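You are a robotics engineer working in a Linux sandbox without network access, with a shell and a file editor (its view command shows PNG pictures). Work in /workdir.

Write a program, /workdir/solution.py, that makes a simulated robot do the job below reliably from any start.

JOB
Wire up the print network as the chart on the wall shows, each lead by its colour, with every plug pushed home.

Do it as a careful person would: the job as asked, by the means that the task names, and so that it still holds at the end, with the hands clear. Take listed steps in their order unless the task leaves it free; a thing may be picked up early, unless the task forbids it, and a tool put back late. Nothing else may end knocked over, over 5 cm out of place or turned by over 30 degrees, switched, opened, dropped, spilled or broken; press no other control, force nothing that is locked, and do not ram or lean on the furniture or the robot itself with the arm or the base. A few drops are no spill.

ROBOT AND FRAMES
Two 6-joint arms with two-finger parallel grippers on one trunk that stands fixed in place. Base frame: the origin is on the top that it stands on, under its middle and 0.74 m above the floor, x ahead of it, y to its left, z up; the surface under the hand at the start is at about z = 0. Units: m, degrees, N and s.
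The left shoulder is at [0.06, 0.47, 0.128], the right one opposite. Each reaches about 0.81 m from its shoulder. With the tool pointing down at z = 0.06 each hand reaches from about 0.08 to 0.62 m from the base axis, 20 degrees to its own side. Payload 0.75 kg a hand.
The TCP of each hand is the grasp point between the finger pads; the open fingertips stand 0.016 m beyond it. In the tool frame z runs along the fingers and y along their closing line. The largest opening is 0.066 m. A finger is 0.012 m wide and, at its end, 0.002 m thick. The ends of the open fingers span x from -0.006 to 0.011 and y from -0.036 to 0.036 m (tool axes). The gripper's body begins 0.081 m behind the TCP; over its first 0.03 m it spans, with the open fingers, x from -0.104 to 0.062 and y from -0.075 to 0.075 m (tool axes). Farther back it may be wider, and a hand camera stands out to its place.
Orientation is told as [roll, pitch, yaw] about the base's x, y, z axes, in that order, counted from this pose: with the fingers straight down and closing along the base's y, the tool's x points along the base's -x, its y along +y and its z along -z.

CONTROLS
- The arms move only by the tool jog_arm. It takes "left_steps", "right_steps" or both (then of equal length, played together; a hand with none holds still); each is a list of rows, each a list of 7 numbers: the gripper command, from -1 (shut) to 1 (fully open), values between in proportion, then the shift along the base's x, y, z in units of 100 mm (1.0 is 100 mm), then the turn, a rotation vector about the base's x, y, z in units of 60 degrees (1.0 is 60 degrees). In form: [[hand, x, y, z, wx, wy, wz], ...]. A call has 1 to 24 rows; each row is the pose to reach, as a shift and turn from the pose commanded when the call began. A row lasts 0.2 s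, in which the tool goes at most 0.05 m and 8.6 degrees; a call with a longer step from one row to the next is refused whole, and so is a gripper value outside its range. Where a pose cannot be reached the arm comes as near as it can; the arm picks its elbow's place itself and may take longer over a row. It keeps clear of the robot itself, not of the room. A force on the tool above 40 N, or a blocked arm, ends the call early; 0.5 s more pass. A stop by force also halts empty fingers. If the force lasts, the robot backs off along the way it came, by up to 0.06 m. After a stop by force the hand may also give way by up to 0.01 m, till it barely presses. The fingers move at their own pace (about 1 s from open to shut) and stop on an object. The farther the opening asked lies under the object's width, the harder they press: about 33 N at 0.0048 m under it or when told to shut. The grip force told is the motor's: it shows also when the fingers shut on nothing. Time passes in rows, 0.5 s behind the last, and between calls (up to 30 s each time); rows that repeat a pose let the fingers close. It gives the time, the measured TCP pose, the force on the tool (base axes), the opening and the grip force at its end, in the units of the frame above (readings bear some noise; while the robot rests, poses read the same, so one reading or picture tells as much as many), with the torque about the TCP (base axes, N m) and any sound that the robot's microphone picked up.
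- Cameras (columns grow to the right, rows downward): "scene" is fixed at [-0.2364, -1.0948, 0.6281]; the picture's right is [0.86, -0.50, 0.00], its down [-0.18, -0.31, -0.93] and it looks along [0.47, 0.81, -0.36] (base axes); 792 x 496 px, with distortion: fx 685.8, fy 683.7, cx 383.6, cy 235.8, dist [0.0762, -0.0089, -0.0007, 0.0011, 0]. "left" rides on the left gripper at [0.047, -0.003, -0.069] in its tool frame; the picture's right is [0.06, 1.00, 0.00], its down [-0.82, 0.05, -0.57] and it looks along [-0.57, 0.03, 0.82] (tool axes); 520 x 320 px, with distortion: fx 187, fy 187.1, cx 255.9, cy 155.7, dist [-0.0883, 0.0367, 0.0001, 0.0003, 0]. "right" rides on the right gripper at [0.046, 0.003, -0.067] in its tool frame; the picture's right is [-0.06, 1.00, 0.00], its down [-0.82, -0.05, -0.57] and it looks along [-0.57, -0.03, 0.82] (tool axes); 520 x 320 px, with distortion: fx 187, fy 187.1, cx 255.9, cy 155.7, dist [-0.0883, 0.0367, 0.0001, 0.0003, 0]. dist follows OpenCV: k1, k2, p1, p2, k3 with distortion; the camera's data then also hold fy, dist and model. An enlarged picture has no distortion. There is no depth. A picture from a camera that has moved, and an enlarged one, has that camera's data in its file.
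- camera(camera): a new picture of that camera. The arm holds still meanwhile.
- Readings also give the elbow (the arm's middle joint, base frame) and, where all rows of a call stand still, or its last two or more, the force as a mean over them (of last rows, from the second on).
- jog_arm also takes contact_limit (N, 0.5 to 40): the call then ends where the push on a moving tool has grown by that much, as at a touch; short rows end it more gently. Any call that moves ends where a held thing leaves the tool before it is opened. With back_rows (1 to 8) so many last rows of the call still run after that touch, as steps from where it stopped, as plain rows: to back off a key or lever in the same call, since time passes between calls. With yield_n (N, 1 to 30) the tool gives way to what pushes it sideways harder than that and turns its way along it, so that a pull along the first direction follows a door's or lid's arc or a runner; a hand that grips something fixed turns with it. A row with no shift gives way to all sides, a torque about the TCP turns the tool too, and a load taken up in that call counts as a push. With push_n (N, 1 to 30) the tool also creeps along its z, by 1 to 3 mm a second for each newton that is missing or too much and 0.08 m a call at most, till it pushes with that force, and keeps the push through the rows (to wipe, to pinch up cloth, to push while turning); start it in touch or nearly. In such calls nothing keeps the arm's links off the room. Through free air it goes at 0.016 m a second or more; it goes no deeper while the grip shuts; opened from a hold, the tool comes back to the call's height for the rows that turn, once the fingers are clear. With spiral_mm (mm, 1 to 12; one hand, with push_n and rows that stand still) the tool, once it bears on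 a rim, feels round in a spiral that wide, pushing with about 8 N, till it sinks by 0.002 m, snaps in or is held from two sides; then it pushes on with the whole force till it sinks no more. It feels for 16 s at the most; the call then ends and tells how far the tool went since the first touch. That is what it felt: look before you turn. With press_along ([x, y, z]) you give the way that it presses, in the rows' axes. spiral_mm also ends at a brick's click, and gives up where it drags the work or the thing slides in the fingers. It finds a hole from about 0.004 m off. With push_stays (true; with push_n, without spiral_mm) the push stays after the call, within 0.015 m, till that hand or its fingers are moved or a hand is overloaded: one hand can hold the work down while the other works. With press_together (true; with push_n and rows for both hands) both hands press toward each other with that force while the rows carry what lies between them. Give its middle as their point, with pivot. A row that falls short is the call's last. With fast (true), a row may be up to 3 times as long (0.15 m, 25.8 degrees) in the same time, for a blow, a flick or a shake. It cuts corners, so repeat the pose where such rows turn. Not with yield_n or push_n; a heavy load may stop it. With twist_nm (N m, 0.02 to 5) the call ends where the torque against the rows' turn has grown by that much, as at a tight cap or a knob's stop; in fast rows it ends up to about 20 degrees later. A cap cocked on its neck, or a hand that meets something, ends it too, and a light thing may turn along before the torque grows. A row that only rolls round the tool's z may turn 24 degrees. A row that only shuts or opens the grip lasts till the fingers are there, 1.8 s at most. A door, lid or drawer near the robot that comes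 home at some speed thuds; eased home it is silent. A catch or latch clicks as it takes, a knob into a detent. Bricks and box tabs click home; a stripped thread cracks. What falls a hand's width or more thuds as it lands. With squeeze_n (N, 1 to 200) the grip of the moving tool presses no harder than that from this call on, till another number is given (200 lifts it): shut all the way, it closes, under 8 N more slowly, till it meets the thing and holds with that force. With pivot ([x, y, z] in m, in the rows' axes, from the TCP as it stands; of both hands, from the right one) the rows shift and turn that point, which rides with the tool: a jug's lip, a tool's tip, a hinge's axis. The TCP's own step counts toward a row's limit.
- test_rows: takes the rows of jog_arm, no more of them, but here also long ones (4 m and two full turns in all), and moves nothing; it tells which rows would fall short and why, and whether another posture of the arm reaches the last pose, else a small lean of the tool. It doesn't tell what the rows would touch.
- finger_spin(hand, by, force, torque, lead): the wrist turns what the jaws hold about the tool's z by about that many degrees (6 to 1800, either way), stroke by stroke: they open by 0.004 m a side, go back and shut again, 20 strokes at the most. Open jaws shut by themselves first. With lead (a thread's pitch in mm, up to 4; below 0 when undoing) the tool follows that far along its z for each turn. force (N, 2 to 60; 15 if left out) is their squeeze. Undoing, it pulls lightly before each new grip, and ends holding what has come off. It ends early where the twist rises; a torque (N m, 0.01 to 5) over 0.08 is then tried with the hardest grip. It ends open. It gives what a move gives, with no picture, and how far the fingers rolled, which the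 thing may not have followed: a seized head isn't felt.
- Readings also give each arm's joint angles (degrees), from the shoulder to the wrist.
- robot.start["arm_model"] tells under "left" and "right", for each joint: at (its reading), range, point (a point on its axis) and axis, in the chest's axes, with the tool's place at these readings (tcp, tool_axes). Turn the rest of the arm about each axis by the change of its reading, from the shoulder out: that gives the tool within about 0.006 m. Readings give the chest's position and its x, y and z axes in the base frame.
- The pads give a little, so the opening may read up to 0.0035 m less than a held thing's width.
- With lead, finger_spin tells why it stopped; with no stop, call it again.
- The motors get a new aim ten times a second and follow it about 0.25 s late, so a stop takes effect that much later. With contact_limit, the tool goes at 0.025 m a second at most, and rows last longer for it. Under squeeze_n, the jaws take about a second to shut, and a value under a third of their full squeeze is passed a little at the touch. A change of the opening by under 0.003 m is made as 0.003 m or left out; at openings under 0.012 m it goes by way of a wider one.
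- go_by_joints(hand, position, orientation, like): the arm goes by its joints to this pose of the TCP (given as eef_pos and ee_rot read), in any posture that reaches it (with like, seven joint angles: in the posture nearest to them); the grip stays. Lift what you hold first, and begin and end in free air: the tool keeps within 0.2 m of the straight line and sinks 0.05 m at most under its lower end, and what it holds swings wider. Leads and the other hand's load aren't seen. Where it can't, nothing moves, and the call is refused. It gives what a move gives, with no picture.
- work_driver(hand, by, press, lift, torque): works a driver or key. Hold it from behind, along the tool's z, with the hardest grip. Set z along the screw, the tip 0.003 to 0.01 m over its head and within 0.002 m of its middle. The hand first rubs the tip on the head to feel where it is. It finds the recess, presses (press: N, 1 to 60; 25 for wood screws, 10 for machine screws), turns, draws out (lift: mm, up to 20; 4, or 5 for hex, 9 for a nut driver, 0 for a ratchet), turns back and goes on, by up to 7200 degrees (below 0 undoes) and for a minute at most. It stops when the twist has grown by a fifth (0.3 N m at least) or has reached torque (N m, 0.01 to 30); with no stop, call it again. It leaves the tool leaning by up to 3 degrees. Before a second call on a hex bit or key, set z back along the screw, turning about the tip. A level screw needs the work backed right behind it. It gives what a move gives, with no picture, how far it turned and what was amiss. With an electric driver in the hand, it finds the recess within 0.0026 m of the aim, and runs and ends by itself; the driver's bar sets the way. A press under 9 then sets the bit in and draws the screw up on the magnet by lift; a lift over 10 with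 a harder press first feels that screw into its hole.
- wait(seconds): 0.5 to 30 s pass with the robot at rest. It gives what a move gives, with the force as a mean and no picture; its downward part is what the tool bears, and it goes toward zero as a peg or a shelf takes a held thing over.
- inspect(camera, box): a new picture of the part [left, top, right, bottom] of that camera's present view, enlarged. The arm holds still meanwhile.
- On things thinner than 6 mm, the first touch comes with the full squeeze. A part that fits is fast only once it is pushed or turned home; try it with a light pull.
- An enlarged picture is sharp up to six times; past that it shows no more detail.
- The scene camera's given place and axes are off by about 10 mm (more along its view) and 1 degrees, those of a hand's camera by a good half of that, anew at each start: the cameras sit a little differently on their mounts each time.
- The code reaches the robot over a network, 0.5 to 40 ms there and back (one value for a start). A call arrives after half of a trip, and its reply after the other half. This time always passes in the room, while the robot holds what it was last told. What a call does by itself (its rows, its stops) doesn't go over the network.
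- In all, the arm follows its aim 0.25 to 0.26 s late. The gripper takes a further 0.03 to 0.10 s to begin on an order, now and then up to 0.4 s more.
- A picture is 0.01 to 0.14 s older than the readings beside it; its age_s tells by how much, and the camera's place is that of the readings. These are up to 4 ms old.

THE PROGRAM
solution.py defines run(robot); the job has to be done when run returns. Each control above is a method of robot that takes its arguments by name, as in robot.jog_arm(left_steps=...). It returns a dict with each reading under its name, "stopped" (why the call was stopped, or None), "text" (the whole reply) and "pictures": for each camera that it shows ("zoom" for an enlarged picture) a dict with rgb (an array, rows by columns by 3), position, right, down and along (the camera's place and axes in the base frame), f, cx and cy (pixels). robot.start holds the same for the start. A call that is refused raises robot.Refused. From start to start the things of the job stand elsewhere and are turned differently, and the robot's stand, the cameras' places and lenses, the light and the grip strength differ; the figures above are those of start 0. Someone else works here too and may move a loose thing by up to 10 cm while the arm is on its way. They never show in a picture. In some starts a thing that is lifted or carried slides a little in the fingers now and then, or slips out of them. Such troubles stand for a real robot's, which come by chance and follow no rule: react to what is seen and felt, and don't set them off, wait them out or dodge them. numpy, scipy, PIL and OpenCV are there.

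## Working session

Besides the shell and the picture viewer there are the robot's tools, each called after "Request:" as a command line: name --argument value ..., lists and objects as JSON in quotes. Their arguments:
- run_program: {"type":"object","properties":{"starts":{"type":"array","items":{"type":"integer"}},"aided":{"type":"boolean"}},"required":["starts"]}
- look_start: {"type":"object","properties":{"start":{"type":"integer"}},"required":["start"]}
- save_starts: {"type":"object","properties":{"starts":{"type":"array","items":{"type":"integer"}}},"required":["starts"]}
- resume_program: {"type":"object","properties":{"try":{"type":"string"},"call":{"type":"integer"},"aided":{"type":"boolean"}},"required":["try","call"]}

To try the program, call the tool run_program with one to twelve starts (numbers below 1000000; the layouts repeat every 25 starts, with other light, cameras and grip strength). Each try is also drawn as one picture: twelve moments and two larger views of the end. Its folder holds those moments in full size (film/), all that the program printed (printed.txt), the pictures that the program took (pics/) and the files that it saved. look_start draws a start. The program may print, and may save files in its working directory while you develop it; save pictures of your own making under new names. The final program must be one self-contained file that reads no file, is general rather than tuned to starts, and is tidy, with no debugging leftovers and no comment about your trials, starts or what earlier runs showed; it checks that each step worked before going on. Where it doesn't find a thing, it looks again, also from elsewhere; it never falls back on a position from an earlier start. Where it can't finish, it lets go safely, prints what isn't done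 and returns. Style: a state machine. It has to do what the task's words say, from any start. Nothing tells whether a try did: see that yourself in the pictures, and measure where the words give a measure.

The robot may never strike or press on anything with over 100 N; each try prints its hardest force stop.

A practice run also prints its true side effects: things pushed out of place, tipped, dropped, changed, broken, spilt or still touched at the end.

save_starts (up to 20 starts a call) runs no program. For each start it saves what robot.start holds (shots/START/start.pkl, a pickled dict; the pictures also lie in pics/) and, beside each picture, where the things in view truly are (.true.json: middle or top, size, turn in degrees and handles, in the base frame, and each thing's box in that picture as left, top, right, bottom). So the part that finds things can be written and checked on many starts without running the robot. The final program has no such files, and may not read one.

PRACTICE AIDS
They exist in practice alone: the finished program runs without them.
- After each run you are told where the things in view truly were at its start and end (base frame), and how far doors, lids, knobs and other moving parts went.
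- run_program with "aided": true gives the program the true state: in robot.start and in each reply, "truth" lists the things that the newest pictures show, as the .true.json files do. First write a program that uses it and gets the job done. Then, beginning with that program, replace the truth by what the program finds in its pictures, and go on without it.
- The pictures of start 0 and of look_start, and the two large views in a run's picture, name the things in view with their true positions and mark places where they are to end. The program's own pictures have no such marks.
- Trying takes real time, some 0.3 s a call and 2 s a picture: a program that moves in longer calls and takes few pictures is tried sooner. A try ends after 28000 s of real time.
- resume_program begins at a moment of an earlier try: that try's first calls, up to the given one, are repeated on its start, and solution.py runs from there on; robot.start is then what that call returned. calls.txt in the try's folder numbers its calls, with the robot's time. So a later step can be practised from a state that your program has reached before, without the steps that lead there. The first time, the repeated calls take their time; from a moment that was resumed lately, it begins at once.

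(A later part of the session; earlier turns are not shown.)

View /workdir/v/a.png

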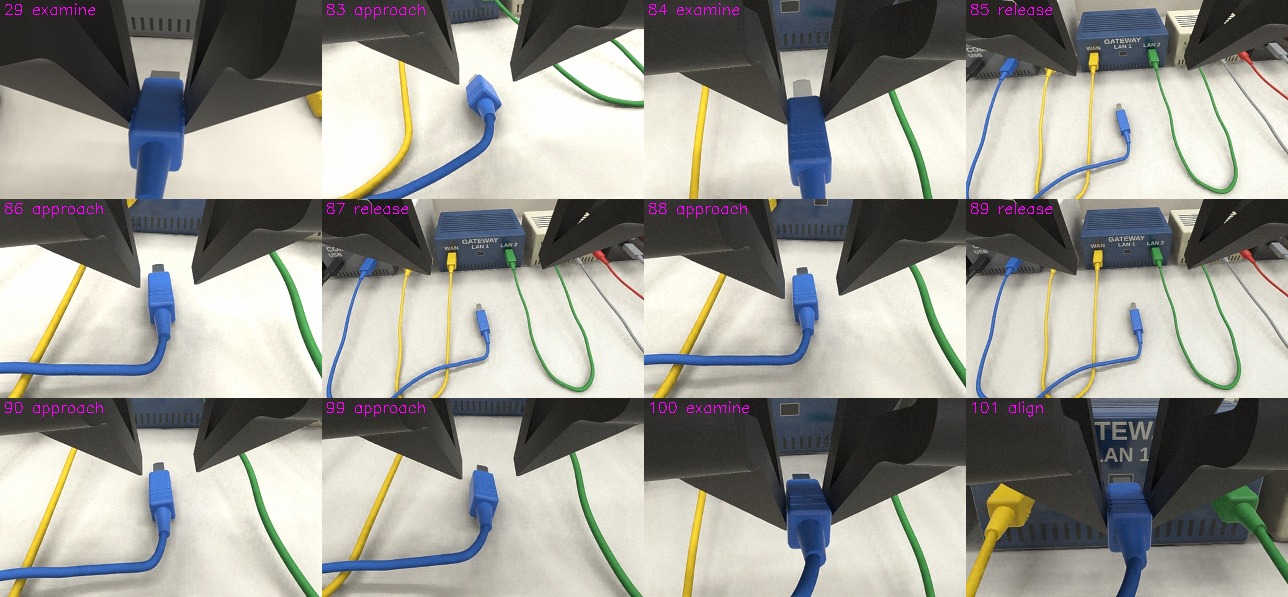

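```bash
cd /workdir && ls && wc -l src/* && cat src/70_job.py
```

```text
__pycache__
an1.py
an2.py
ba.pkl
ba.py
ba2.pkl
ba2.py
build.py
cfg.json
core.py
dev.py
dims.py
ed.py
f1.py
f2.py
f3.py
f4.py
glyph.py
glyph2.py
glyphs.pkl
glyphs.txt
labels.pkl
lib0.py
lm.py
lv.py
meas.py
mont.py
mosaic.png
mv.py
old_50_arm.py
old_70_job.py
pi.py
pics
plot.py
pv.sh
runs
shim.py
shots
sm.py
solution.py
src
start0
t1.py
t2.py
t3.pkl
t3.py
t4.py
t5.py
t6.py
t7.py
t8.py
v
x1.py
  166 src/10_geom.py
   47 src/20_font.py
  208 src/30_row.py
   52 src/35_fingers.py
  243 src/40_plugs.py
   37 src/45_chart.py
  379 src/50_arm.py
  542 src/70_job.py
 1674 total


# ---------------------------------------------------------------------------------------------
# The job
# ---------------------------------------------------------------------------------------------

WIDE, NEAR, CLOSE = 320, 260, 220       # widths of the enlarged pictures, in the camera's pixels
OPENING = 26 * MM                       # wide enough for a plug, narrow enough for its neighbours
HOVER = 45 * MM
GRIPS = np.array([4, 4, -1, 8]) * MM    # grasp points behind a plug's middle, for one try after another
AIMS = np.array([0.7, 0.7, 2.7, -1.3]) * MM         # heights above a socket's middle, likewise
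PUSHES = ((10, 0, 0), (17, 0, 0), (18, 2, 0), (18, -2, 0), (18, 0, 1.5), (18, 0, -1.5),     # N, pitch, yaw
          (23, 3, 0), (23, -3, 0), (23, 0, 2.5), (23, 0, -2.5), (27, 1.5, 0), (27, -1.5, 0))
MOST_SETBACKS = 9                       # for one socket, or for all that belongs to no socket
SURVEY = [(-0.11, y) for y in (-0.38, -0.16, 0.06, 0.27)]


def heading(pose):
    return np.arctan2(pose[1, 0], pose[0, 0])


def backed(tool, distance):
    return tool @ frame(origin=(0, 0, -distance))


def home(socket):
    """The pose of a plug that is pushed home."""
    return shifted(socket.pose, [-BODY / 2 - 2 * MM, 0, 0])


def grasp_for(plug, kind, tilt, behind=GRIPS[0]):
    """The tool's pose for taking a plug, with the fingertips just above what it lies on."""
    rise = np.arcsin(plug[2, 0])
    rise *= abs(rise) > 5 * DEG
    height = SHAPES[kind].height / 2
    middle = [*plug[:2, 3], height if plug[2, 3] < height + 2.5 * MM else plug[2, 3]]
    level = frame(turn([0, 0, heading(plug)]) @ turn([0, -rise, 0]), middle)
    reach = -(hand_points(0)[:4] @ tilted(tilt).T)[:, 2].min()
    return level @ frame(tilted(tilt), [-behind, 0, reach + MM - height])


@dataclass
class Task:
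    """One plug on its way into one socket."""
    colour: str
    socket: Socket
    plug: Plug
    arm: Arm
    tilt: float
    direct: bool = True         # if not, it first has to be laid down somewhere handier
    held: np.ndarray = None     # its pose in the tool's frame
    entries: int = 0

    @property
    def kind(self):
        return self.socket.kind

    @property
    def shape(self):
        return SHAPES[self.kind]

    @property
    def gripped(self):
        return self.arm.opening == 0 and -3.5 * MM < self.arm.gap - self.shape.width < 1.5 * MM

    @property
    def tip_in_tool(self):
        return apply(self.held, self.shape.tip)

    @property
    def tip(self):
        """Where the plug's tip is, from the middle of the socket's mouth."""
        return apply(self.arm.tool, self.tip_in_tool) - self.socket.pose[:3, 3]

    def tool_at(self, depth, aside=(0, 0), pitch=0, yaw=0):
        """The tool's pose at which the plug's tip is this deep in its socket."""
        tip = self.socket.pose @ frame(turn([0, pitch * DEG, yaw * DEG]), [depth, *aside])
        return tip @ frame(origin=-self.shape.tip) @ inverse(self.held)

    def check_grip(self):
        if not self.gripped:
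            raise Setback("the fingers don't hold the plug")

    def press(self, force, pitch=0, yaw=0):
        goal = self.tool_at(self.tip[0] + np.sign(force) * MM, self.tip[1:], pitch, yaw)
        self.arm.press(goal, self.tip_in_tool, force)


class Job:
    """The state machine. Each state is a method that returns the next state, or None at the end."""

    def __init__(self, robot):
        self.troubles = Setback, robot.Refused
        self.left, self.right = Arm(robot, "left"), Arm(robot, "right")
        self.working = None
        self.calibrated = []
        self.wiring = {}                                    # socket: colour
        self.loose = {colour: [] for colour in COLOURS}     # the plugs on the table
        self.proud = {}                                     # socket: a plug that is in it, but not home
        self.seated = set()
        self.checked = set()
        self.setbacks = Counter()
        self.searches = 0
        self.task = None

    def run(self, state):
        while state is not None:
            try:
                state = self.step(state)
            except self.troubles as trouble:
                state = self.after_setback(state, trouble)

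    def step(self, state):
        return state()

    def after_setback(self, state, trouble):
        task = self.task
        print(f"{state.__name__}{f' ({task.socket.name})' if task else ''}: {trouble}")
        if state == self.finish:
            return None
        self.setbacks[task and task.socket] += 1
        if self.setbacks[None] > MOST_SETBACKS:
            return self.finish
        if task is None or state == self.release:
            self.task = None
            return self.choose
        if task.held is None or task.arm.gap < 2 * MM or state in (self.withdraw, self.put_down):
            return self.release
        return self.withdraw if state in (self.enter, self.push) else self.put_down

    # Looking

    def park(self, arm):
        arm.travel(inverse(arm.calibration.row()) @ frame(tilted(0), [0.34, 0.42 * arm.side, 0.21]))

    def use(self, arm):
        if self.working is not arm:
            self.park(self.left if arm is self.right else self.right)
            self.working = arm
        return arm

    def look(self, target, width, held=(), sockets=()):
        """A view from where the working arm is. It shows no plugged-in plug but those in `sockets`."""
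        def hulls(among):
            return [hull for socket in among for hull in SHAPES[socket.kind].hulls(home(socket))]

        return self.working.look(target, width, hulls({*self.seated, *self.proud} - {*sockets}),
                                 [*held, *hulls(sockets)])

    def face(self, target, distance, below, tilts, yaws=(0, 20, -20, 40, -40)):
        """Turns a hand's camera on the target. Returns whether an arm could."""
        arms = [self.left, self.right] if target[1] > -0.06 else [self.right, self.left]
        if abs(target[1] + 0.06) < 0.08:
            arms.sort(key=lambda arm: arm is not self.working)
        for arm in arms:
            pose = arm.viewpoint(target, distance, below, tilts, yaws)
            if pose is not None:
                with suppress(Unreachable):
                    self.use(arm).travel(pose, FULL_GAP)
                    return True
        return False

    def open_sockets(self, colour):
        return [socket for socket in SOCKETS
                if self.wiring[socket] == colour and socket not in self.seated and socket not in self.proud]

    def missing(self):
        """The open sockets of the leads that have a plug whose place is not known."""
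        return [socket for colour, plugs in self.loose.items() for socket in self.open_sockets(colour)
                if len(plugs) < len(self.open_sockets(colour)) and self.setbacks[socket] < MOST_SETBACKS]

    def note_plugs(self, view, colour):
        """Brings the list of a colour's loose plugs up to date, and returns the ones in view."""
        sockets = self.open_sockets(colour)
        least = 0.35 if self.searches < 2 else 0.22
        seen = view.loose_plugs(colour, sockets[0].kind, least)[:len(sockets)] if sockets else []
        kept = [plug for plug in self.loose[colour] if not view.shows_plug(plug.pose)
                and all(separation(plug.pose, other.pose) > 12 * MM for other in seen)]
        self.loose[colour] = sorted(seen + kept, key=lambda plug: -plug.score - 0.25 * (plug in seen))[:len(sockets)]
        return seen

    def look_at_table(self, x, y, distance=0.3, yaws=(0, 20, -20, 40, -40)):
        if self.face(np.array([x, y, 0]), distance, 23, (10, 0, -10, 20), yaws):
            view = self.look(np.array([x + 0.02, y, 0]), WIDE)
            for colour in COLOURS:
                self.note_plugs(view, colour)

    def find_held(self, pitches, reach):
        """Fits the plug in the hand to a new picture. Returns its pose in the tool's frame, how well
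        that matches, and how well the pose known so far matches."""
        task, arm = self.task, self.task.arm
        expected = arm.tool @ task.held
        view = self.look(apply(expected, [5 * MM, 0, 5 * MM]), CLOSE, held=task.shape.hulls(expected))
        expected = arm.tool @ task.held
        poses = [expected @ frame(turn([0, pitch * DEG, 0])) for pitch in pitches]
        shifts = grid(np.arange(-reach, reach + 1), [0], np.arange(-reach, reach + 1)) * MM @ expected[:3, :3].T
        start, best = view.best_match(task.colour, task.kind, poses, shifts)
        level, score = view.best_match(task.colour, task.kind, poses[:1], shifts[np.abs(shifts).max(axis=1) < 3.5 * MM])
        start, prior = (level, expected) if score > best - 0.08 else (start, start)
        pose = view.refine(task.colour, task.kind, start, prior, spread(np.array([2, 0.4, 1.5]), np.array([0.7, 2.5, 0.7])))
        return inverse(arm.tool) @ pose, *(view.match(task.colour, task.kind, p)[0] for p in (pose, expected))

    def find_in_socket(self, view, socket):
        colour = self.wiring[socket]
        start, _ = view.best_match(colour, socket.kind, [home(socket)], grid(np.arange(-12, 3.1, 0.5), [0], [0]) * MM)
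        pose = view.refine(colour, socket.kind, start, start, spread(np.array([2, 0.7, 0.3]), 1))
        return Plug(pose, view.match(colour, socket.kind, pose)[0])

    # Planning

    def way(self, plug, socket):
        """The arm and the tilt that best take a plug at this pose to a socket, or None."""
        options = []
        for arm in (self.left, self.right):
            for tilt in (30, 35, 25, 40, 20, 45, 15, 50):
                ease = arm.ease_at(grasp_for(home(socket), socket.kind, tilt), OPENING)
                if ease > 0.3:
                    ease = min(ease, 0.2 + self.ease_of_pick(arm, plug, socket.kind, tilt))
                if ease > 0.3:
                    options.append((ease - abs(tilt - 30) / 60 + 0.1 * (arm is self.working), arm, tilt))
                if ease >= 1:
                    break
        return max(options, key=lambda option: option[0])[1:] if options else None

    @staticmethod
    def ease_of_pick(arm, plug, kind, tilt):
        grasp = grasp_for(plug, kind, tilt)
        return min(arm.ease_at(pose, OPENING) for pose in (grasp, backed(grasp, HOVER)))

    def handy_spot(self, task, near):
        """A free place on the table, near a point, from which a plug can go to its socket."""
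        others = [plug.pose for plugs in self.loose.values() for plug in plugs if plug is not task.plug]
        spots = [frame(turn([0, 0, yaw * DEG]), [x, near[1] + y, task.shape.height / 2])
                 for x, y, yaw in grid([-0.1, -0.14, -0.18], np.arange(-0.12, 0.13, 0.03), [0, 20, -20])]

        def cost(spot):
            crowding = sum(ramp(separation(spot, other), 0.035, 0.015) for other in others)
            crowding += sum(ramp(abs(spot[1, 3] - socket.y), 0.03, 0.01) / 10 for socket in self.seated)
            return crowding + np.linalg.norm(spot[:2, 3] - near[:2]) + abs(heading(spot)) / 10

        return next((spot for spot in sorted(spots, key=cost)
                     if self.ease_of_pick(task.arm, spot, task.kind, task.tilt) > 0.3 and self.way(spot, task.socket)), None)

    def task_for(self, plug, socket):
        colour, way = self.wiring[socket], self.way(plug.pose, socket)
        if way is not None:
            return Task(colour, socket, plug, *way)
        picks = [(self.ease_of_pick(arm, plug.pose, socket.kind, tilt) - abs(tilt - 15) / 100, arm, tilt)
                 for arm in (self.left, self.right) for tilt in range(-20, 61, 10)]
        ease, arm, tilt = max(picks, key=lambda pick: pick[0])
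        return Task(colour, socket, plug, arm, tilt, direct=False) if ease > -0.3 and socket not in self.proud else None

    def cost(self, plug, socket):
        """Low for what is best done now. A plugged-in lead hangs over what lies before its socket."""
        colour = self.wiring[socket]
        cost = abs(plug.pose[1, 3] - socket.y) - 0.3 * (len(self.open_sockets(colour)) == 1)
        cost += 0.5 * max(0, self.setbacks[socket] - 2) + 2 * (len(self.loose[colour]) < len(self.open_sockets(colour)))
        for other in (other for plugs in self.loose.values() for other in plugs if other is not plug):
            aside = np.abs(apply(other.pose, SPINE[3:])[:, 1] - socket.y).min()
            cost += ramp(aside, 0.035, 0.015) * (3 if other.pose[0, 3] > -0.08 else 1)
        return cost

    def pairs(self):
        """The plugs that are not home yet, each with its socket, the most pressing first."""
        pairs = []
        for colour, plugs in self.loose.items():
            sockets, plugs = self.open_sockets(colour), sorted(plugs, key=lambda plug: -plug.pose[1, 3])
            if len(plugs) == 1:
                sockets.sort(key=lambda socket: abs(socket.y - plugs[0].pose[1, 3]))
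            pairs += zip(plugs, sockets)
        pairs = [(plug, socket) for socket, plug in self.proud.items()] + sorted(pairs, key=lambda pair: self.cost(*pair))
        return [(plug, socket) for plug, socket in pairs if self.setbacks[socket] < MOST_SETBACKS]

    # States

    def choose(self):
        if len(self.calibrated) < 2:
            return self.calibrate
        if not self.wiring:
            return self.read_chart
        for plug, socket in self.pairs():
            self.task = self.task_for(plug, socket)
            if self.task is not None:
                return self.approach
        if self.missing() and self.searches < 5:
            return self.search
        return self.check if self.seated - self.checked else self.finish

    def calibrate(self):
        """Finds where one hand's camera sits, and where the row is as that arm reads it."""
        arm = self.use(self.right if self.calibrated else self.left)
        calibration, tries = arm.calibration, self.setbacks[None]
        base = inverse(calibration.row())
        arm.travel(base @ frame(tilted(-10, 15 * (tries % 3) * arm.side), [0.30 - 0.02 * (tries % 4), 0.22 * arm.side, 0.17]), 0.03)
        tool, share = fit_fingers(arm.picture(arm.tool[:3, 3], NEAR), arm.gap, arm.stated_mount)
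        if share < 0.6 - 0.05 * tries:
            raise Setback("the fingers' outline does not match")
        calibration.tool_in_camera, calibration.camera_in_tool = tool, inverse(tool)
        arm.travel(base @ frame(tilted(25), [0.33 - 0.02 * (tries % 2), (0.15 + 0.04 * (tries % 3)) * arm.side, 0.17]), FULL_GAP)
        if not self.look(apply(arm.camera, [0, -0.02, 0.1]), NEAR).landmarks:
            raise Setback("the devices are not in view")
        inner, outer = (0, 0.23) if arm is self.left else (-0.17, -0.43)
        landmarks = []
        for y, distance, tilts, yaws in ((inner, 0.16, (35, 25, 45), (0, 15, 30)), (outer, 0.17, (15, 25), (-15, 0)),
                                         (inner, 0.2, (25, 35, 15), (15, 30, 0))):
            pose = arm.viewpoint(np.array([0, y, 0.05]), distance, 3, tilts, yaws)
            if pose is not None:
                arm.travel(pose)
                landmarks.append(self.look(np.array([0, y, 0.04]), NEAR).landmarks)
        if sum(count > 300 for count in landmarks) < 2:
            arm.calibration = Calibration(arm.kinematics, arm.stated_mount)
            raise Setback("the fronts do not match")
        self.calibrated.append(arm)
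        return self.choose

    def read_chart(self):
        """Each hand reads its half of the chart, counting from its own end."""
        half, tries, colours = len(SOCKETS) // 2, self.setbacks[None], {}
        for arm, y in ((self.right, -0.27), (self.left, 0.15)):
            target = np.array([WALL, y + 0.03 * arm.side * (tries % 3), 0.33 + 0.04 * (0, 1, -1)[tries // 3 % 3]])
            poses = (arm.viewpoint(target, distance, 22, (75, 70, 80, 65), (0, 15)) for distance in (0.41, 0.37, 0.33))
            pose = next((pose for pose in poses if pose is not None), None)
            if pose is None:
                raise Unreachable("no view of the chart")
            self.use(arm).travel(pose, FULL_GAP)
            view = self.look(target, WIDE)
            colours[arm] = terminal_colours(view.picture, view.camera)
        colours = colours[self.left][:half] + colours[self.right][-half:]
        if not is_wiring(colours):
            raise Setback(f"the chart reads as {colours}")
        self.wiring = dict(zip(SOCKETS, colours))
        return self.survey

    def survey(self):
        for spot in SURVEY[::-1]:
            self.look_at_table(*spot)
        return self.choose

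    def search(self):
        """Looks for a missing plug from other places and sides, outward from its socket."""
        socket = self.missing()[0]
        yaws = np.roll((0, 25, -25, 40, -40), -self.searches)
        self.searches += 1
        for x, y in grid([-0.07, -0.16, -0.26], [0, 0.13, -0.13, 0.26, -0.26]):
            if socket in self.missing() and -0.56 < socket.y + y < 0.45:
                self.look_at_table(x, socket.y + y, 0.24, yaws)
        return self.choose

    def grasp_pose(self):
        task = self.task
        return grasp_for(task.plug.pose, task.kind, task.tilt, GRIPS[self.setbacks[task.socket] % len(GRIPS)])

    def approach(self):
        """Brings the open hand over the plug and makes sure, from close by, how it lies."""
        task, arm = self.task, self.use(self.task.arm)
        hover = backed(self.grasp_pose(), HOVER)
        arm.opening = OPENING
        arm.travel(arm.first_reachable(shifted(hover, [0, 0, 0.04]), hover))
        for _ in range(3):
            arm.move(backed(self.grasp_pose(), HOVER), rest=1)
            was = task.plug.pose
            if task.socket in self.proud:
                seen = [self.find_in_socket(self.look(was[:3, 3], NEAR, sockets=[task.socket]), task.socket)]
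            else:
                seen = self.note_plugs(self.look(was[:3, 3], NEAR), task.colour)
            task.plug = min(seen, key=lambda plug: np.linalg.norm(plug.pose[:3, 3] - was[:3, 3]), default=task.plug)
            change = between(was, task.plug.pose)
            change = max(np.linalg.norm(change[:2]) / (10 * MM), abs(change[5]) / (12 * DEG))
            if not seen or change > 3:
                break
            if change < 1:
                return self.grasp
        raise Setback("the plug is not where it was")

    def grasp(self):
        task, arm, goal = self.task, self.task.arm, self.grasp_pose()
        arm.move(backed(goal, 18 * MM), stride=0.015)
        for _ in range(3):
            arm.move(goal, stride=0.012)
            error = np.linalg.norm(between(arm.tool, goal)[:3] * [0.7, 0.7, 1.5])
            if error < 1.8 * MM:
                break
        if error > 7 * MM:
            raise Setback("the fingers don't get down beside the plug")
        arm.grip(0)
        task.check_grip()
        held = inverse(arm.tool) @ task.plug.pose
        axis = unit(held[:3, 0] * [1, 0, 1])
        task.held = frame(np.column_stack([axis, [0, 1, 0], np.cross(axis, [0, 1, 0])]), held[:3, 3] * [1, 0, 1])
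        self.loose[task.colour] = [plug for plug in self.loose[task.colour] if plug is not task.plug]
        arm.snapped = False
        return self.push if self.proud.pop(task.socket, None) else self.lift

    def lift(self):
        """Draws the plug out from under the row of sockets before it goes up."""
        task, arm = self.task, self.task.arm
        back = min(0, -0.09 - arm.tool[0, 3])
        out = arm.first_reachable(*(shifted(arm.tool, [back * share, 0, 0.055]) for share in (1, 0.6, 0.3)), backed(arm.tool, HOVER))
        arm.move(shifted(arm.tool, [0, 0, 0.012]), shifted(out, [0, 0, 0.02 + arm.tool[2, 3] - out[2, 3]]), out, stride=0.015)
        task.check_grip()
        return self.examine if task.direct else self.put_down

    def examine(self):
        """Measures how the plug sits in the fingers, before its socket and against the bare table."""
        task, arm = self.task, self.task.arm
        before = task.tool_at(-0.08, (0, 0.018))
        arm.travel(arm.first_reachable(*(moved(before, np.array([0, 0, 0, 0, dip * DEG, 0])) for dip in (22, 14, 7)),
                                       task.tool_at(-0.05, (0, 0.018))))
        task.check_grip()
        held, score, _ = self.find_held((0, -4, 4, -8, 8, -13, 13, -19, 19, -26, 26), 9)
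        if score < 0.4:
            raise Setback("the plug does not show between the fingers")
        task.held = held
        seated = task.tool_at(task.shape.nose_length - 2 * MM)
        fingertips = apply(seated @ frame(), hand_points(task.shape.width)[:4])
        if arm.ease_at(seated, OPENING) < 0 or fingertips[:, 0].max() > -2 * MM \
                or fingertips[:, 2].min() > task.socket.pose[2, 3] + 0.5 * MM:
            raise Setback("the plug has slid too far in the fingers")
        return self.align

    def align(self):
        """Brings the tip to the socket along the camera's line of sight, where a picture errs least."""
        task, arm = self.task, self.task.arm
        sight = (task.tool_at(0) @ inverse(arm.calibration.tool_in_camera))[:3, 3] - task.socket.pose[:3, 3]

        def aside(depth):
            return sight[1:] / sight[0] * depth + [0, AIMS[task.entries]]

        arm.travel(task.tool_at(-0.04, aside(-0.04)))
        arm.move(task.tool_at(-14 * MM, aside(-14 * MM)), stride=0.009, rest=1)
        task.check_grip()
        held, score, before = self.find_held((0, -4, 4, -8, 8, -13, 13), 6)
        if score > max(0.7, before + 0.2):
            task.held = held
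        for _ in range(8):
            depth = task.tip[0]
            if depth > -1.5 * MM or (depth > -3.5 * MM and np.linalg.norm(task.tip[1:] - aside(-MM)) < 0.8 * MM):
                break
            depth = min(0.55 * depth, -2 * MM)
            arm.edge_forward(task.tool_at(depth, aside(depth)), task.tip_in_tool)
        return self.enter

    def enter(self):
        task, arm = self.task, self.task.arm
        arm.snapped = False
        sank = arm.feel_for_hole(4 if task.entries else 3)
        task.check_grip()
        return self.push if sank or arm.snapped or task.tip[0] > 3 * MM else self.withdraw

    def push(self):
        """Pushes harder and harder, rocking the plug so that it can't jam, until it snaps home."""
        task, arm = self.task, self.task.arm
        deepest = task.tip[0] + 10 * MM
        for push in PUSHES:
            if arm.snapped or task.tip[0] > deepest or not task.gripped:
                break
            task.press(*push)
        arm.relax()
        if not arm.snapped:
            return self.withdraw
        self.seated.add(task.socket)
        return self.release

    def withdraw(self):
        """Pulls lightly. A plug that stays in its socket is left there, to be looked at."""
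        task, arm = self.task, self.task.arm
        task.press(-9)
        if task.tip[0] > 3 * MM:
            arm.relax()
            self.seated.add(task.socket)
            self.setbacks[task.socket] += 1
            return self.release
        arm.move(task.tool_at(-0.04, (0, 0.01)), stride=0.012)
        task.entries += 1
        if task.entries < len(AIMS):
            return self.examine
        self.setbacks[task.socket] += 1
        return self.put_down

    def put_down(self):
        task, arm = self.task, self.task.arm
        spot = self.handy_spot(task, arm.tool[:3, 3])
        if spot is None:
            raise Setback("no place to lay the plug down")
        goal = shifted(grasp_for(spot, task.kind, task.tilt), [0, 0, 3 * MM])
        arm.travel(backed(goal, HOVER))
        arm.move(goal, stride=0.012, rest=1)
        task.plug = Plug(spot, 0)
        self.setbacks[task.socket] += not task.direct
        return self.release

    def release(self):
        """Lets go and backs away, then looks how the plugs lie that this may have moved."""
        task, arm = self.task, self.task.arm
        places = [task.socket.y, *(plug.pose[1, 3] for plug in self.loose[task.colour])]
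        if task.socket not in self.seated:
            places = [arm.tool[1, 3], task.plug.pose[1, 3]]
        arm.grip(OPENING)
        clear = backed(arm.tool, 0.035)
        arm.move(clear, arm.first_reachable(shifted(clear, [-0.02, 0, 0.04]), shifted(clear, [0, 0, 0.03]), clear), stride=0.015)
        self.task = None
        if self.open_sockets(task.colour):
            self.look_at_table(-0.11, np.mean(places))
        return self.choose

    def check(self):
        """Looks from above whether the plugs of a few neighbouring sockets are home."""
        waiting = sorted(self.seated - self.checked, key=lambda socket: -socket.y)
        sockets = [socket for socket in waiting if waiting[0].y - socket.y < 0.14]
        target = np.array([-0.02, (sockets[0].y + sockets[-1].y) / 2, SOCKET_HEIGHT * MM])
        sightings = {socket: [] for socket in sockets}
        for distance, tilts in ((0.2, (0, 10, -10, 20)), (0.17, (15, 25, 5))):
            if self.face(target, distance, 16, tilts):
                view = self.look(target, NEAR, sockets=sockets)
                for socket in sockets:
                    plug = self.find_in_socket(view, socket)
                    sightings[socket].append(plug)
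                    if plug.score > 0.3 and plug.pose[0, 3] > home(socket)[0, 3] - 3 * MM:
                        self.checked.add(socket)
            if self.checked.issuperset(sockets):
                break
        for socket in set(sockets) - self.checked:
            self.seated.remove(socket)
            self.setbacks[socket] += 2
            plug = max(sightings[socket], key=lambda plug: plug.score, default=None)
            if plug and plug.score > 0.3:
                self.proud[socket] = plug
        return self.choose

    def finish(self):
        for socket in SOCKETS:
            if socket not in self.checked:
                print(f"Not done: no {self.wiring.get(socket, 'known')} plug is home in {socket.name}.")
        for arm in (self.left, self.right):
            if arm.opening < OPENING:
                arm.grip(OPENING)
            self.park(arm)


def run(robot):
    job = Job(robot)
    job.run(job.choose)
```

```bash
cd /workdir && cat src/50_arm.py
```

```text
# ---------------------------------------------------------------------------------------------
# The arms
# ---------------------------------------------------------------------------------------------

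JOINTS = [0, 1, 3, 4, 5, 6]                                     # the reading at index 2 never moves
STIFFNESS = np.array([70, 230, 260, 50, 90, 10.0])              # N m per radian
FULL_GAP = 66 * MM
MOST_GIVE = 56 * MM                                             # any farther off its aim, an arm is stopped
SIDE_LIMIT = 0.525                                              # in the row's frame; the side wall is just beyond


class Kinematics:
    def __init__(self, model, chest):
        self.zero = np.radians(model["at"])[JOINTS]
        self.limits = np.radians(model["range"])[JOINTS]
        self.points = np.array(model["point"])[JOINTS] + chest
        self.axes = unit(np.array(model["axis"], float)[JOINTS])
        self.cross = np.array([np.cross(np.eye(3), axis) for axis in self.axes])
        axes = Rotation.from_matrix(np.transpose(model["tool_axes"])).as_matrix()
        self.rest = frame(axes, np.add(model["tcp"], chest))

    def chain(self, joints):
        """The tool's pose, its Jacobian, and the places of the joints."""
        angles = (joints - self.zero)[:, None, None]
        turns = np.eye(3) + np.sin(angles) * self.cross + (1 - np.cos(angles)) * self.cross @ self.cross
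        pose, points, axes = np.eye(4), np.empty((6, 3)), np.empty((6, 3))
        for i, rotation in enumerate(turns):
            points[i], axes[i] = apply(pose, self.points[i]), pose[:3, :3] @ self.axes[i]
            pose = pose @ frame(rotation, self.points[i] - rotation @ self.points[i])
        pose = pose @ self.rest
        return pose, np.vstack([np.cross(axes, pose[:3, 3] - points).T, axes.T]), points

    def tool(self, joints):
        return self.chain(joints)[0]

    def upper_arm_corners(self, joints):
        """The two corners behind the elbow, which swing outward when the arm leans back."""
        across = turn(self.axes[0] * (joints[0] - self.zero[0])) @ self.axes[1]
        back = np.cross([0, 0, 1], across) * (0.025 - 0.3 * np.sin(joints[1]))
        return self.points[0] + back + np.outer([0.05, -0.05], across)

    def friction(self, joints):
        """How far each joint trails its aim. The shoulder's share grows with the arm's reach."""
        places = self.chain(joints)[2]
        reach = np.linalg.norm(places[4, :2] - places[0, :2])
        return np.array([0.12, 1.65 * reach, 0.33, 0.1, 0.13, 0.09]) * DEG

    def solve(self, goal, joints):
        """The joints next to the given ones that bring the tool to the goal, or None."""
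        for _ in range(40):
            pose, jacobian, _ = self.chain(joints)
            error = between(pose, goal)
            if np.abs(error).max() < 1e-6:
                return joints
            step = np.linalg.solve(jacobian.T @ jacobian + 1e-7 * np.eye(6), jacobian.T @ error)
            joints = joints + step * min(1, 0.3 / np.abs(step).max())
        return None


class Calibration:
    """A Kalman filter for where a hand truly is in the row's frame, given the motors' readings."""

    ROW, OFFSETS, BACKLASH, MOUNT, DRIFT = slice(0, 3), slice(3, 9), slice(9, 15), slice(15, 21), slice(21, 27)
    DRIFT_SPREAD = spread(0.7, 0.2)

    def __init__(self, kinematics, tool_in_camera):
        self.kinematics = kinematics
        self.tool_in_camera, self.camera_in_tool = tool_in_camera, inverse(tool_in_camera)
        self.state = np.zeros(27)
        self.state[self.ROW] = 0.48, 0.06, 0
        self.covariance = block_diag(
            np.diag([0.06, 0.06, 2 * DEG]) ** 2, np.diag(np.array([0.5, 1, 1, 2.5, 2.5, 2.5]) * DEG) ** 2,
            np.diag(np.array([0.1, 0.05, 0.05, 0.2, 0.1, 0.15]) * DEG) ** 2, spread(0.7, 0.3),
            self.DRIFT_SPREAD)

    def row(self, state=None):
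        x, y, yaw = (self.state if state is None else state)[self.ROW]
        return frame(turn([0, 0, yaw]), [x, y, 0])

    def true_joints(self, joints, lean, state):
        return joints + state[self.OFFSETS] - state[self.BACKLASH] * lean

    def camera(self, joints, lean, state=None):
        state = self.state if state is None else state
        tool = inverse(self.row(state)) @ self.kinematics.tool(self.true_joints(joints, lean, state))
        return moved(tool @ moved(self.camera_in_tool, state[self.MOUNT]), state[self.DRIFT])

    def joints_for(self, tool, joints, lean):
        """The readings at which the tool truly has this pose, or None if it can't."""
        state = self.state
        camera = moved(tool @ inverse(self.tool_in_camera), -state[self.DRIFT])
        goal = self.row() @ camera @ inverse(moved(self.camera_in_tool, state[self.MOUNT]))
        start = self.true_joints(joints, lean, state)
        solved = self.kinematics.solve(goal, start)
        return None if solved is None else joints + solved - start

    def travelled(self, distance):
        kept = np.exp(-distance / 0.15)
        self.state[self.DRIFT] *= kept
        self.covariance[self.DRIFT] *= kept
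        self.covariance[:, self.DRIFT] *= kept
        self.covariance[self.DRIFT, self.DRIFT] += self.DRIFT_SPREAD * (1 - kept ** 2)

    def predict(self, joints, lean):
        """The camera's pose, its covariance, and its Jacobian with regard to the state."""
        camera = self.camera(joints, lean)
        jacobian = np.column_stack([between(camera, self.camera(joints, lean, self.state + nudge))
                                    for nudge in 1e-5 * np.eye(len(self.state))]) / 1e-5
        return camera, jacobian @ self.covariance @ jacobian.T, jacobian

    def correct(self, joints, lean, seen, information, doubt):
        """Takes in the camera's pose as fitted to a picture, with the prediction as its prior."""
        information = np.linalg.solve(np.eye(6) + information @ doubt, information)
        for _ in range(3):
            camera, covariance, jacobian = self.predict(joints, lean)
            shared = self.covariance @ jacobian.T
            self.state += shared @ np.linalg.solve(covariance, between(camera, seen))
        self.covariance -= shared @ np.linalg.solve(np.eye(6) + information @ covariance, information) @ shared.T
        self.covariance = (self.covariance + self.covariance.T) / 2


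def hand_points(gap):
    """Points on the outside of a hand in tool axes; the first four are the fingertips."""
    half = gap / 2 / MM
    side = np.array([[7.4, half, 16], [-2.9, half, 16], [-11, half + 2, -7], [-20, half + 5, -35],
                     [-22, half + 42, -70], [18, half + 42, -55], [-30, 62, -90], [62, 30, -85],
                     [-66, 21, -95], [-102, 21, -96], [-111, 21, -117]])
    return np.stack([side, side * [1, -1, 1]], axis=1).reshape(-1, 3) * MM


def device_distance(points):
    """How far each point (row frame) is from the nearest device."""
    middles = np.array([-device.middle for device in DEVICES]) * MM
    sizes = np.array([[device.width / 2, device.top] for device in DEVICES]) * MM
    beyond = np.stack(np.broadcast_arrays(-points[:, :1], np.abs(points[:, 1:2] - middles) - sizes[:, 0],
                                          points[:, 2:] - sizes[:, 1]), axis=-1)
    return (np.linalg.norm(np.maximum(beyond, 0), axis=-1) + np.minimum(beyond.max(axis=-1), 0)).min(axis=1)


class Setback(Exception):
    """A step did not work out."""


class Unreachable(Setback):
    """The arm has no safe way to a pose."""


class Arm:
    """Moves one hand to poses in the row's frame, making up for the friction in its joints."""

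    def __init__(self, robot, hand):
        self.robot, self.hand = robot, hand
        self.side = 1 if hand == "left" else -1
        self.snapped = False
        self.kinematics = Kinematics(robot.start["arm_model"][hand], robot.start["chest position"])
        self.take_in(robot.start)
        self.aim = self.joints
        self.opening = FULL_GAP
        whole = Picture(robot.start["pictures"][hand])
        self.lens = whole.f, whole.centre, whole.size
        self.stated_mount = inverse(whole.read_pose) @ self.read_pose
        self.calibration = Calibration(self.kinematics, self.stated_mount)
        self.home_joints = self.joints

    def take_in(self, reply):
        self.reply = reply
        self.listen(reply)
        self.read_pose = frame(tool_axes(self.reading("ee_rot")), self.reading("eef_pos"))
        coarse = np.radians(self.reading("joint angles"))[JOINTS]
        fine = self.kinematics.solve(self.read_pose, coarse)
        self.joints = coarse if fine is None or np.abs(fine - coarse).max() > DEG else fine
        self.friction = self.kinematics.friction(self.joints)

    def listen(self, reply):
        lines = reply.get("text", "").splitlines()
        self.snapped |= any(line.startswith("heard") and "snap" in line for line in lines)

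    def reading(self, name):
        return np.array(self.reply[f"{self.hand}_{name}"])

    @property
    def gap(self):
        return float(self.reading("finger_gap"))

    @property
    def lean(self):
        """For each joint, from -1 to 1: the side on which friction holds it off its aim."""
        return np.clip((self.aim - self.joints) / self.friction, -1, 1)

    @property
    def camera(self):
        return self.calibration.camera(self.joints, self.lean)

    @property
    def tool(self):
        return self.camera @ self.calibration.tool_in_camera

    def ease(self, tool, joints, opening):
        """1 for a posture well clear of the joints' limits and of the room, below 0 for a bad one."""
        limits = self.kinematics.limits
        points = apply(tool, hand_points(opening))
        upper_arm = apply(inverse(self.calibration.row()), self.kinematics.upper_arm_corners(joints))
        return min(1, (joints[2] - 14 * DEG) / (25 * DEG), (joints[4] - 7 * DEG) / (15 * DEG),
                   np.min(np.minimum(joints - limits[:, 0], limits[:, 1] - joints)) / (8 * DEG) - 0.2,
                   (SIDE_LIMIT - max(points[:, 1].max(), upper_arm[:, 1].max())) / 0.015,
                   device_distance(points[6:]).min() / 0.012 - 0.3, points[6:, 2].min() / 0.012 - 0.5)

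    def posture(self, tool):
        return self.calibration.joints_for(tool, self.home_joints, np.zeros(6))

    def ease_at(self, tool, opening=None):
        joints = self.posture(tool)
        return -9 if joints is None else self.ease(tool, joints, self.opening if opening is None else opening)

    def first_reachable(self, *poses):
        return next((pose for pose in poses if self.ease_at(pose) > 0.1), poses[-1])

    def viewpoint(self, target, distance, below, tilts, yaws=(0, 20, -20, 40, -40)):
        """A pose from which the target shows `below` degrees under the picture's middle, or None."""
        in_tool = apply(inverse(self.calibration.tool_in_camera),
                        distance * np.array([0, -np.sin(below * DEG), np.cos(below * DEG)]))
        for yaw in yaws:
            for tilt in tilts:
                axes = tilted(tilt, -yaw * self.side)
                pose = frame(axes, target - axes @ in_tool)
                if self.ease_at(pose, FULL_GAP) > 0.5:
                    return pose
        return None

    def plan(self, goals, stride=0.03):
        """The joints' aims, row by row, for straight moves through the goals."""
        pose, joints, lean, aims = self.tool, self.joints, self.lean, []
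        least = min(-0.1, self.ease(pose, joints, self.opening) - 0.3)
        for goal in goals:
            step = between(pose, goal)
            count = int(max(np.linalg.norm(step[:3]) / stride, np.linalg.norm(step[3:]) / (5 * DEG))) + 1
            for k in range(1, count + 1):
                tool = moved(pose, step * k / count)
                ahead = self.calibration.joints_for(tool, joints, lean)
                if ahead is None or self.ease(tool, ahead, self.opening) < least:
                    raise Unreachable("no straight way")
                joints, lean = ahead, np.clip(lean + (ahead - joints) / (0.03 * DEG), -1, 1)
                aims.append(joints + lean * self.kinematics.friction(joints))
            pose = goal
        return aims

    def plan_by_joints(self, postures):
        """The joints' aims for a move through the postures that keeps clear of table and devices."""
        path, aims = [self.joints], []
        for posture in postures:
            way = posture - path[-1]
            for joints in np.linspace(path[-1], posture, int(np.abs(way).max() / (4 * DEG)) + 2)[1:]:
                path.append(joints)
                aims.append(joints + np.sign(way) * self.kinematics.friction(joints))
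        tools = [self.calibration.camera(joints, 0) @ self.calibration.tool_in_camera for joints in path]
        room = np.array([[self.ease(tool, joints, self.opening) / 30, tool[2, 3], device_distance(tool[None, :3, 3])[0]]
                         for tool, joints in zip(tools, path)])
        if (room.min(axis=0) < np.min([room[0], room[-1], [0, 0.1, 0.07]], axis=0) - 0.01).any():
            raise Unreachable("no clear way")
        return aims

    def play(self, aims, touching=False, **options):
        """Takes the joints' aims through the given ones. Only a move in touch may be stopped early."""
        rows = []
        for before, after in zip([self.aim, *aims], aims):
            step = between(self.kinematics.tool(before), self.kinematics.tool(after))
            count = int(max(np.linalg.norm(step[:3]) / 0.045, np.linalg.norm(step[3:]) / (8 * DEG))) + 1
            rows += list(np.linspace(before, after, count + 1)[1:])
        for first in range(0, len(rows), 24):
            origin, read_before = self.kinematics.tool(self.aim), self.read_pose
            part = rows[first:first + 24]
            steps = [[2 * self.opening / FULL_GAP - 1,
                      *(between(origin, self.kinematics.tool(aim)) / ([0.1] * 3 + [60 * DEG] * 3)).tolist()]
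                     for aim in part]
            self.take_in(self.robot.jog_arm(**{f"{self.hand}_steps": steps}, **options))
            step = between(read_before, self.read_pose)
            self.calibration.travelled(np.linalg.norm(step[:3]) + 0.2 * np.linalg.norm(step[3:]) + MM)
            stopped = self.reply["stopped"]
            self.aim = self.joints if stopped else part[-1]
            if stopped and touching:
                return stopped
            if stopped:
                raise Setback(stopped)
            if not touching:
                self.aim = self.joints + self.lean * self.friction
        return None

    def move(self, *goals, stride=0.03, rest=0):
        aims = self.plan(goals, stride)
        self.play(aims + aims[-1:] * rest)

    def travel(self, goal, opening=None):
        """Goes to a pose in free air: straight if it can, else by the joints."""
        self.opening = self.opening if opening is None else opening
        end = self.posture(goal)
        if end is None or self.ease(goal, end, self.opening) < -0.1:
            raise Unreachable("out of reach")
        for planner, way in ((self.plan, [goal]), (self.plan_by_joints, [end]),
                             (self.plan_by_joints, [self.home_joints, end])):
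            with suppress(Unreachable):
                aims = planner(way)
                return self.play(aims + aims[-1:])
        raise Unreachable("no way there")

    def grip(self, opening):
        self.opening = opening
        self.play([self.aim])

    def relax(self):
        """Takes the load off a tool that is in touch."""
        self.play([self.joints], touching=True)

    def jacobian_at(self, point):
        """The Jacobian, in the row's axes, of the tool's pose about a point given in the tool's frame."""
        jacobian = np.kron(np.eye(2), self.calibration.row()[:3, :3].T) @ self.kinematics.chain(self.joints)[1]
        jacobian[:3] += np.cross(jacobian[3:].T, self.tool[:3, :3] @ point).T
        return jacobian

    def edge_forward(self, goal, tip):
        """One small step toward the goal that lines up a tip (tool frame) across the row's x.

        Shoulder and elbow keep their direction, since turning back costs them millimetres.
        """
        jacobian = self.jacobian_at(tip)
        error = np.r_[apply(goal, tip) - apply(self.tool, tip), between(self.tool, goal)[3:]]
        weights = 1 / np.array([1.2 * MM, 0.2 * MM, 0.2 * MM, 0.7 * DEG, 0.7 * DEG, 0.7 * DEG])
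        forward = np.linalg.lstsq(jacobian, np.eye(6)[0])[0] * [0, 1, 1, 0, 0, 0]
        bounds = np.where(forward > 0, 0, -np.inf), np.where(forward < 0, 0, np.inf)
        step = lsq_linear(jacobian * weights[:, None], error * weights, bounds).x
        lean = np.clip(self.lean + step / (0.03 * DEG), -1, 1)
        self.play([self.joints + step + lean * self.friction])

    def feel_for_hole(self, radius):
        """Presses lightly along the row's x and feels round. Returns whether the tool sank in."""
        stopped = self.play([self.aim] * 2, touching=True, push_n=6, spiral_mm=radius,
                            press_along=self.calibration.row()[:3, 0].tolist())
        if not stopped:     # a stop at a touch is what sets the commanded pose back on the tool
            self.play(self.plan([shifted(self.tool, [0.012, 0, 0])], 0.003), touching=True, contact_limit=1)
        return "sank" in (stopped or "")

    def press(self, goal, tip, force):
        """Aims the tool so that, held at the goal, its tip presses along the row's x with this force."""
        joints = self.calibration.joints_for(goal, self.joints, self.lean)
        if joints is None:
            raise Unreachable("out of reach")
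        jacobian = self.jacobian_at(tip)[:3]
        give = jacobian[0] * force / STIFFNESS
        give *= min(1, MOST_GIVE / np.linalg.norm(jacobian @ give))
        self.play(list(np.linspace(self.aim, joints + give, 4)[1:]), touching=True)

    def picture(self, target, width):
        """An enlarged picture, so many of the camera's pixels wide, around a point in the row's frame."""
        f, centre, size = self.lens
        point = apply(inverse(self.camera), target)
        half = size * width / size[0] / 2
        middle = np.clip(centre + f * point[:2] / point[2], half, size - half)
        reply = self.robot.inspect(camera=self.hand, box=np.r_[middle - half, middle + half].round(1).tolist())
        self.listen(reply)
        return Picture(reply["pictures"]["zoom"])

    def look(self, target, width, ignored=(), watched=()):
        """Takes a picture, corrects the calibration by the fronts in it, and returns it as a view.

        `ignored` and `watched` are convex things that hide the fronts; the view keeps the watched ones.
        """
        picture, calibration = self.picture(target, width), self.calibration
        prior, covariance, _ = calibration.predict(self.joints, self.lean)
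        hidden = finger_mask(picture, self.gap, calibration.tool_in_camera)
        cover(hidden, picture, inverse(prior), ignored)
        covered = cover(hidden.copy(), picture, inverse(prior), watched)
        seen, information, matched = FRONTS.locate(picture, prior, covariance, covered)
        surprise = between(prior, seen) @ np.linalg.solve(covariance, between(prior, seen))
        located = len(matched) > 50 and surprise < 60
        if located:
            first = covariance[0, 0] > 0.02 ** 2
            calibration.correct(self.joints, self.lean, seen, information, spread(3, 1) if first else spread(0.15, 0.08))
        return View(picture, self.camera, hidden, len(matched) * located)
```

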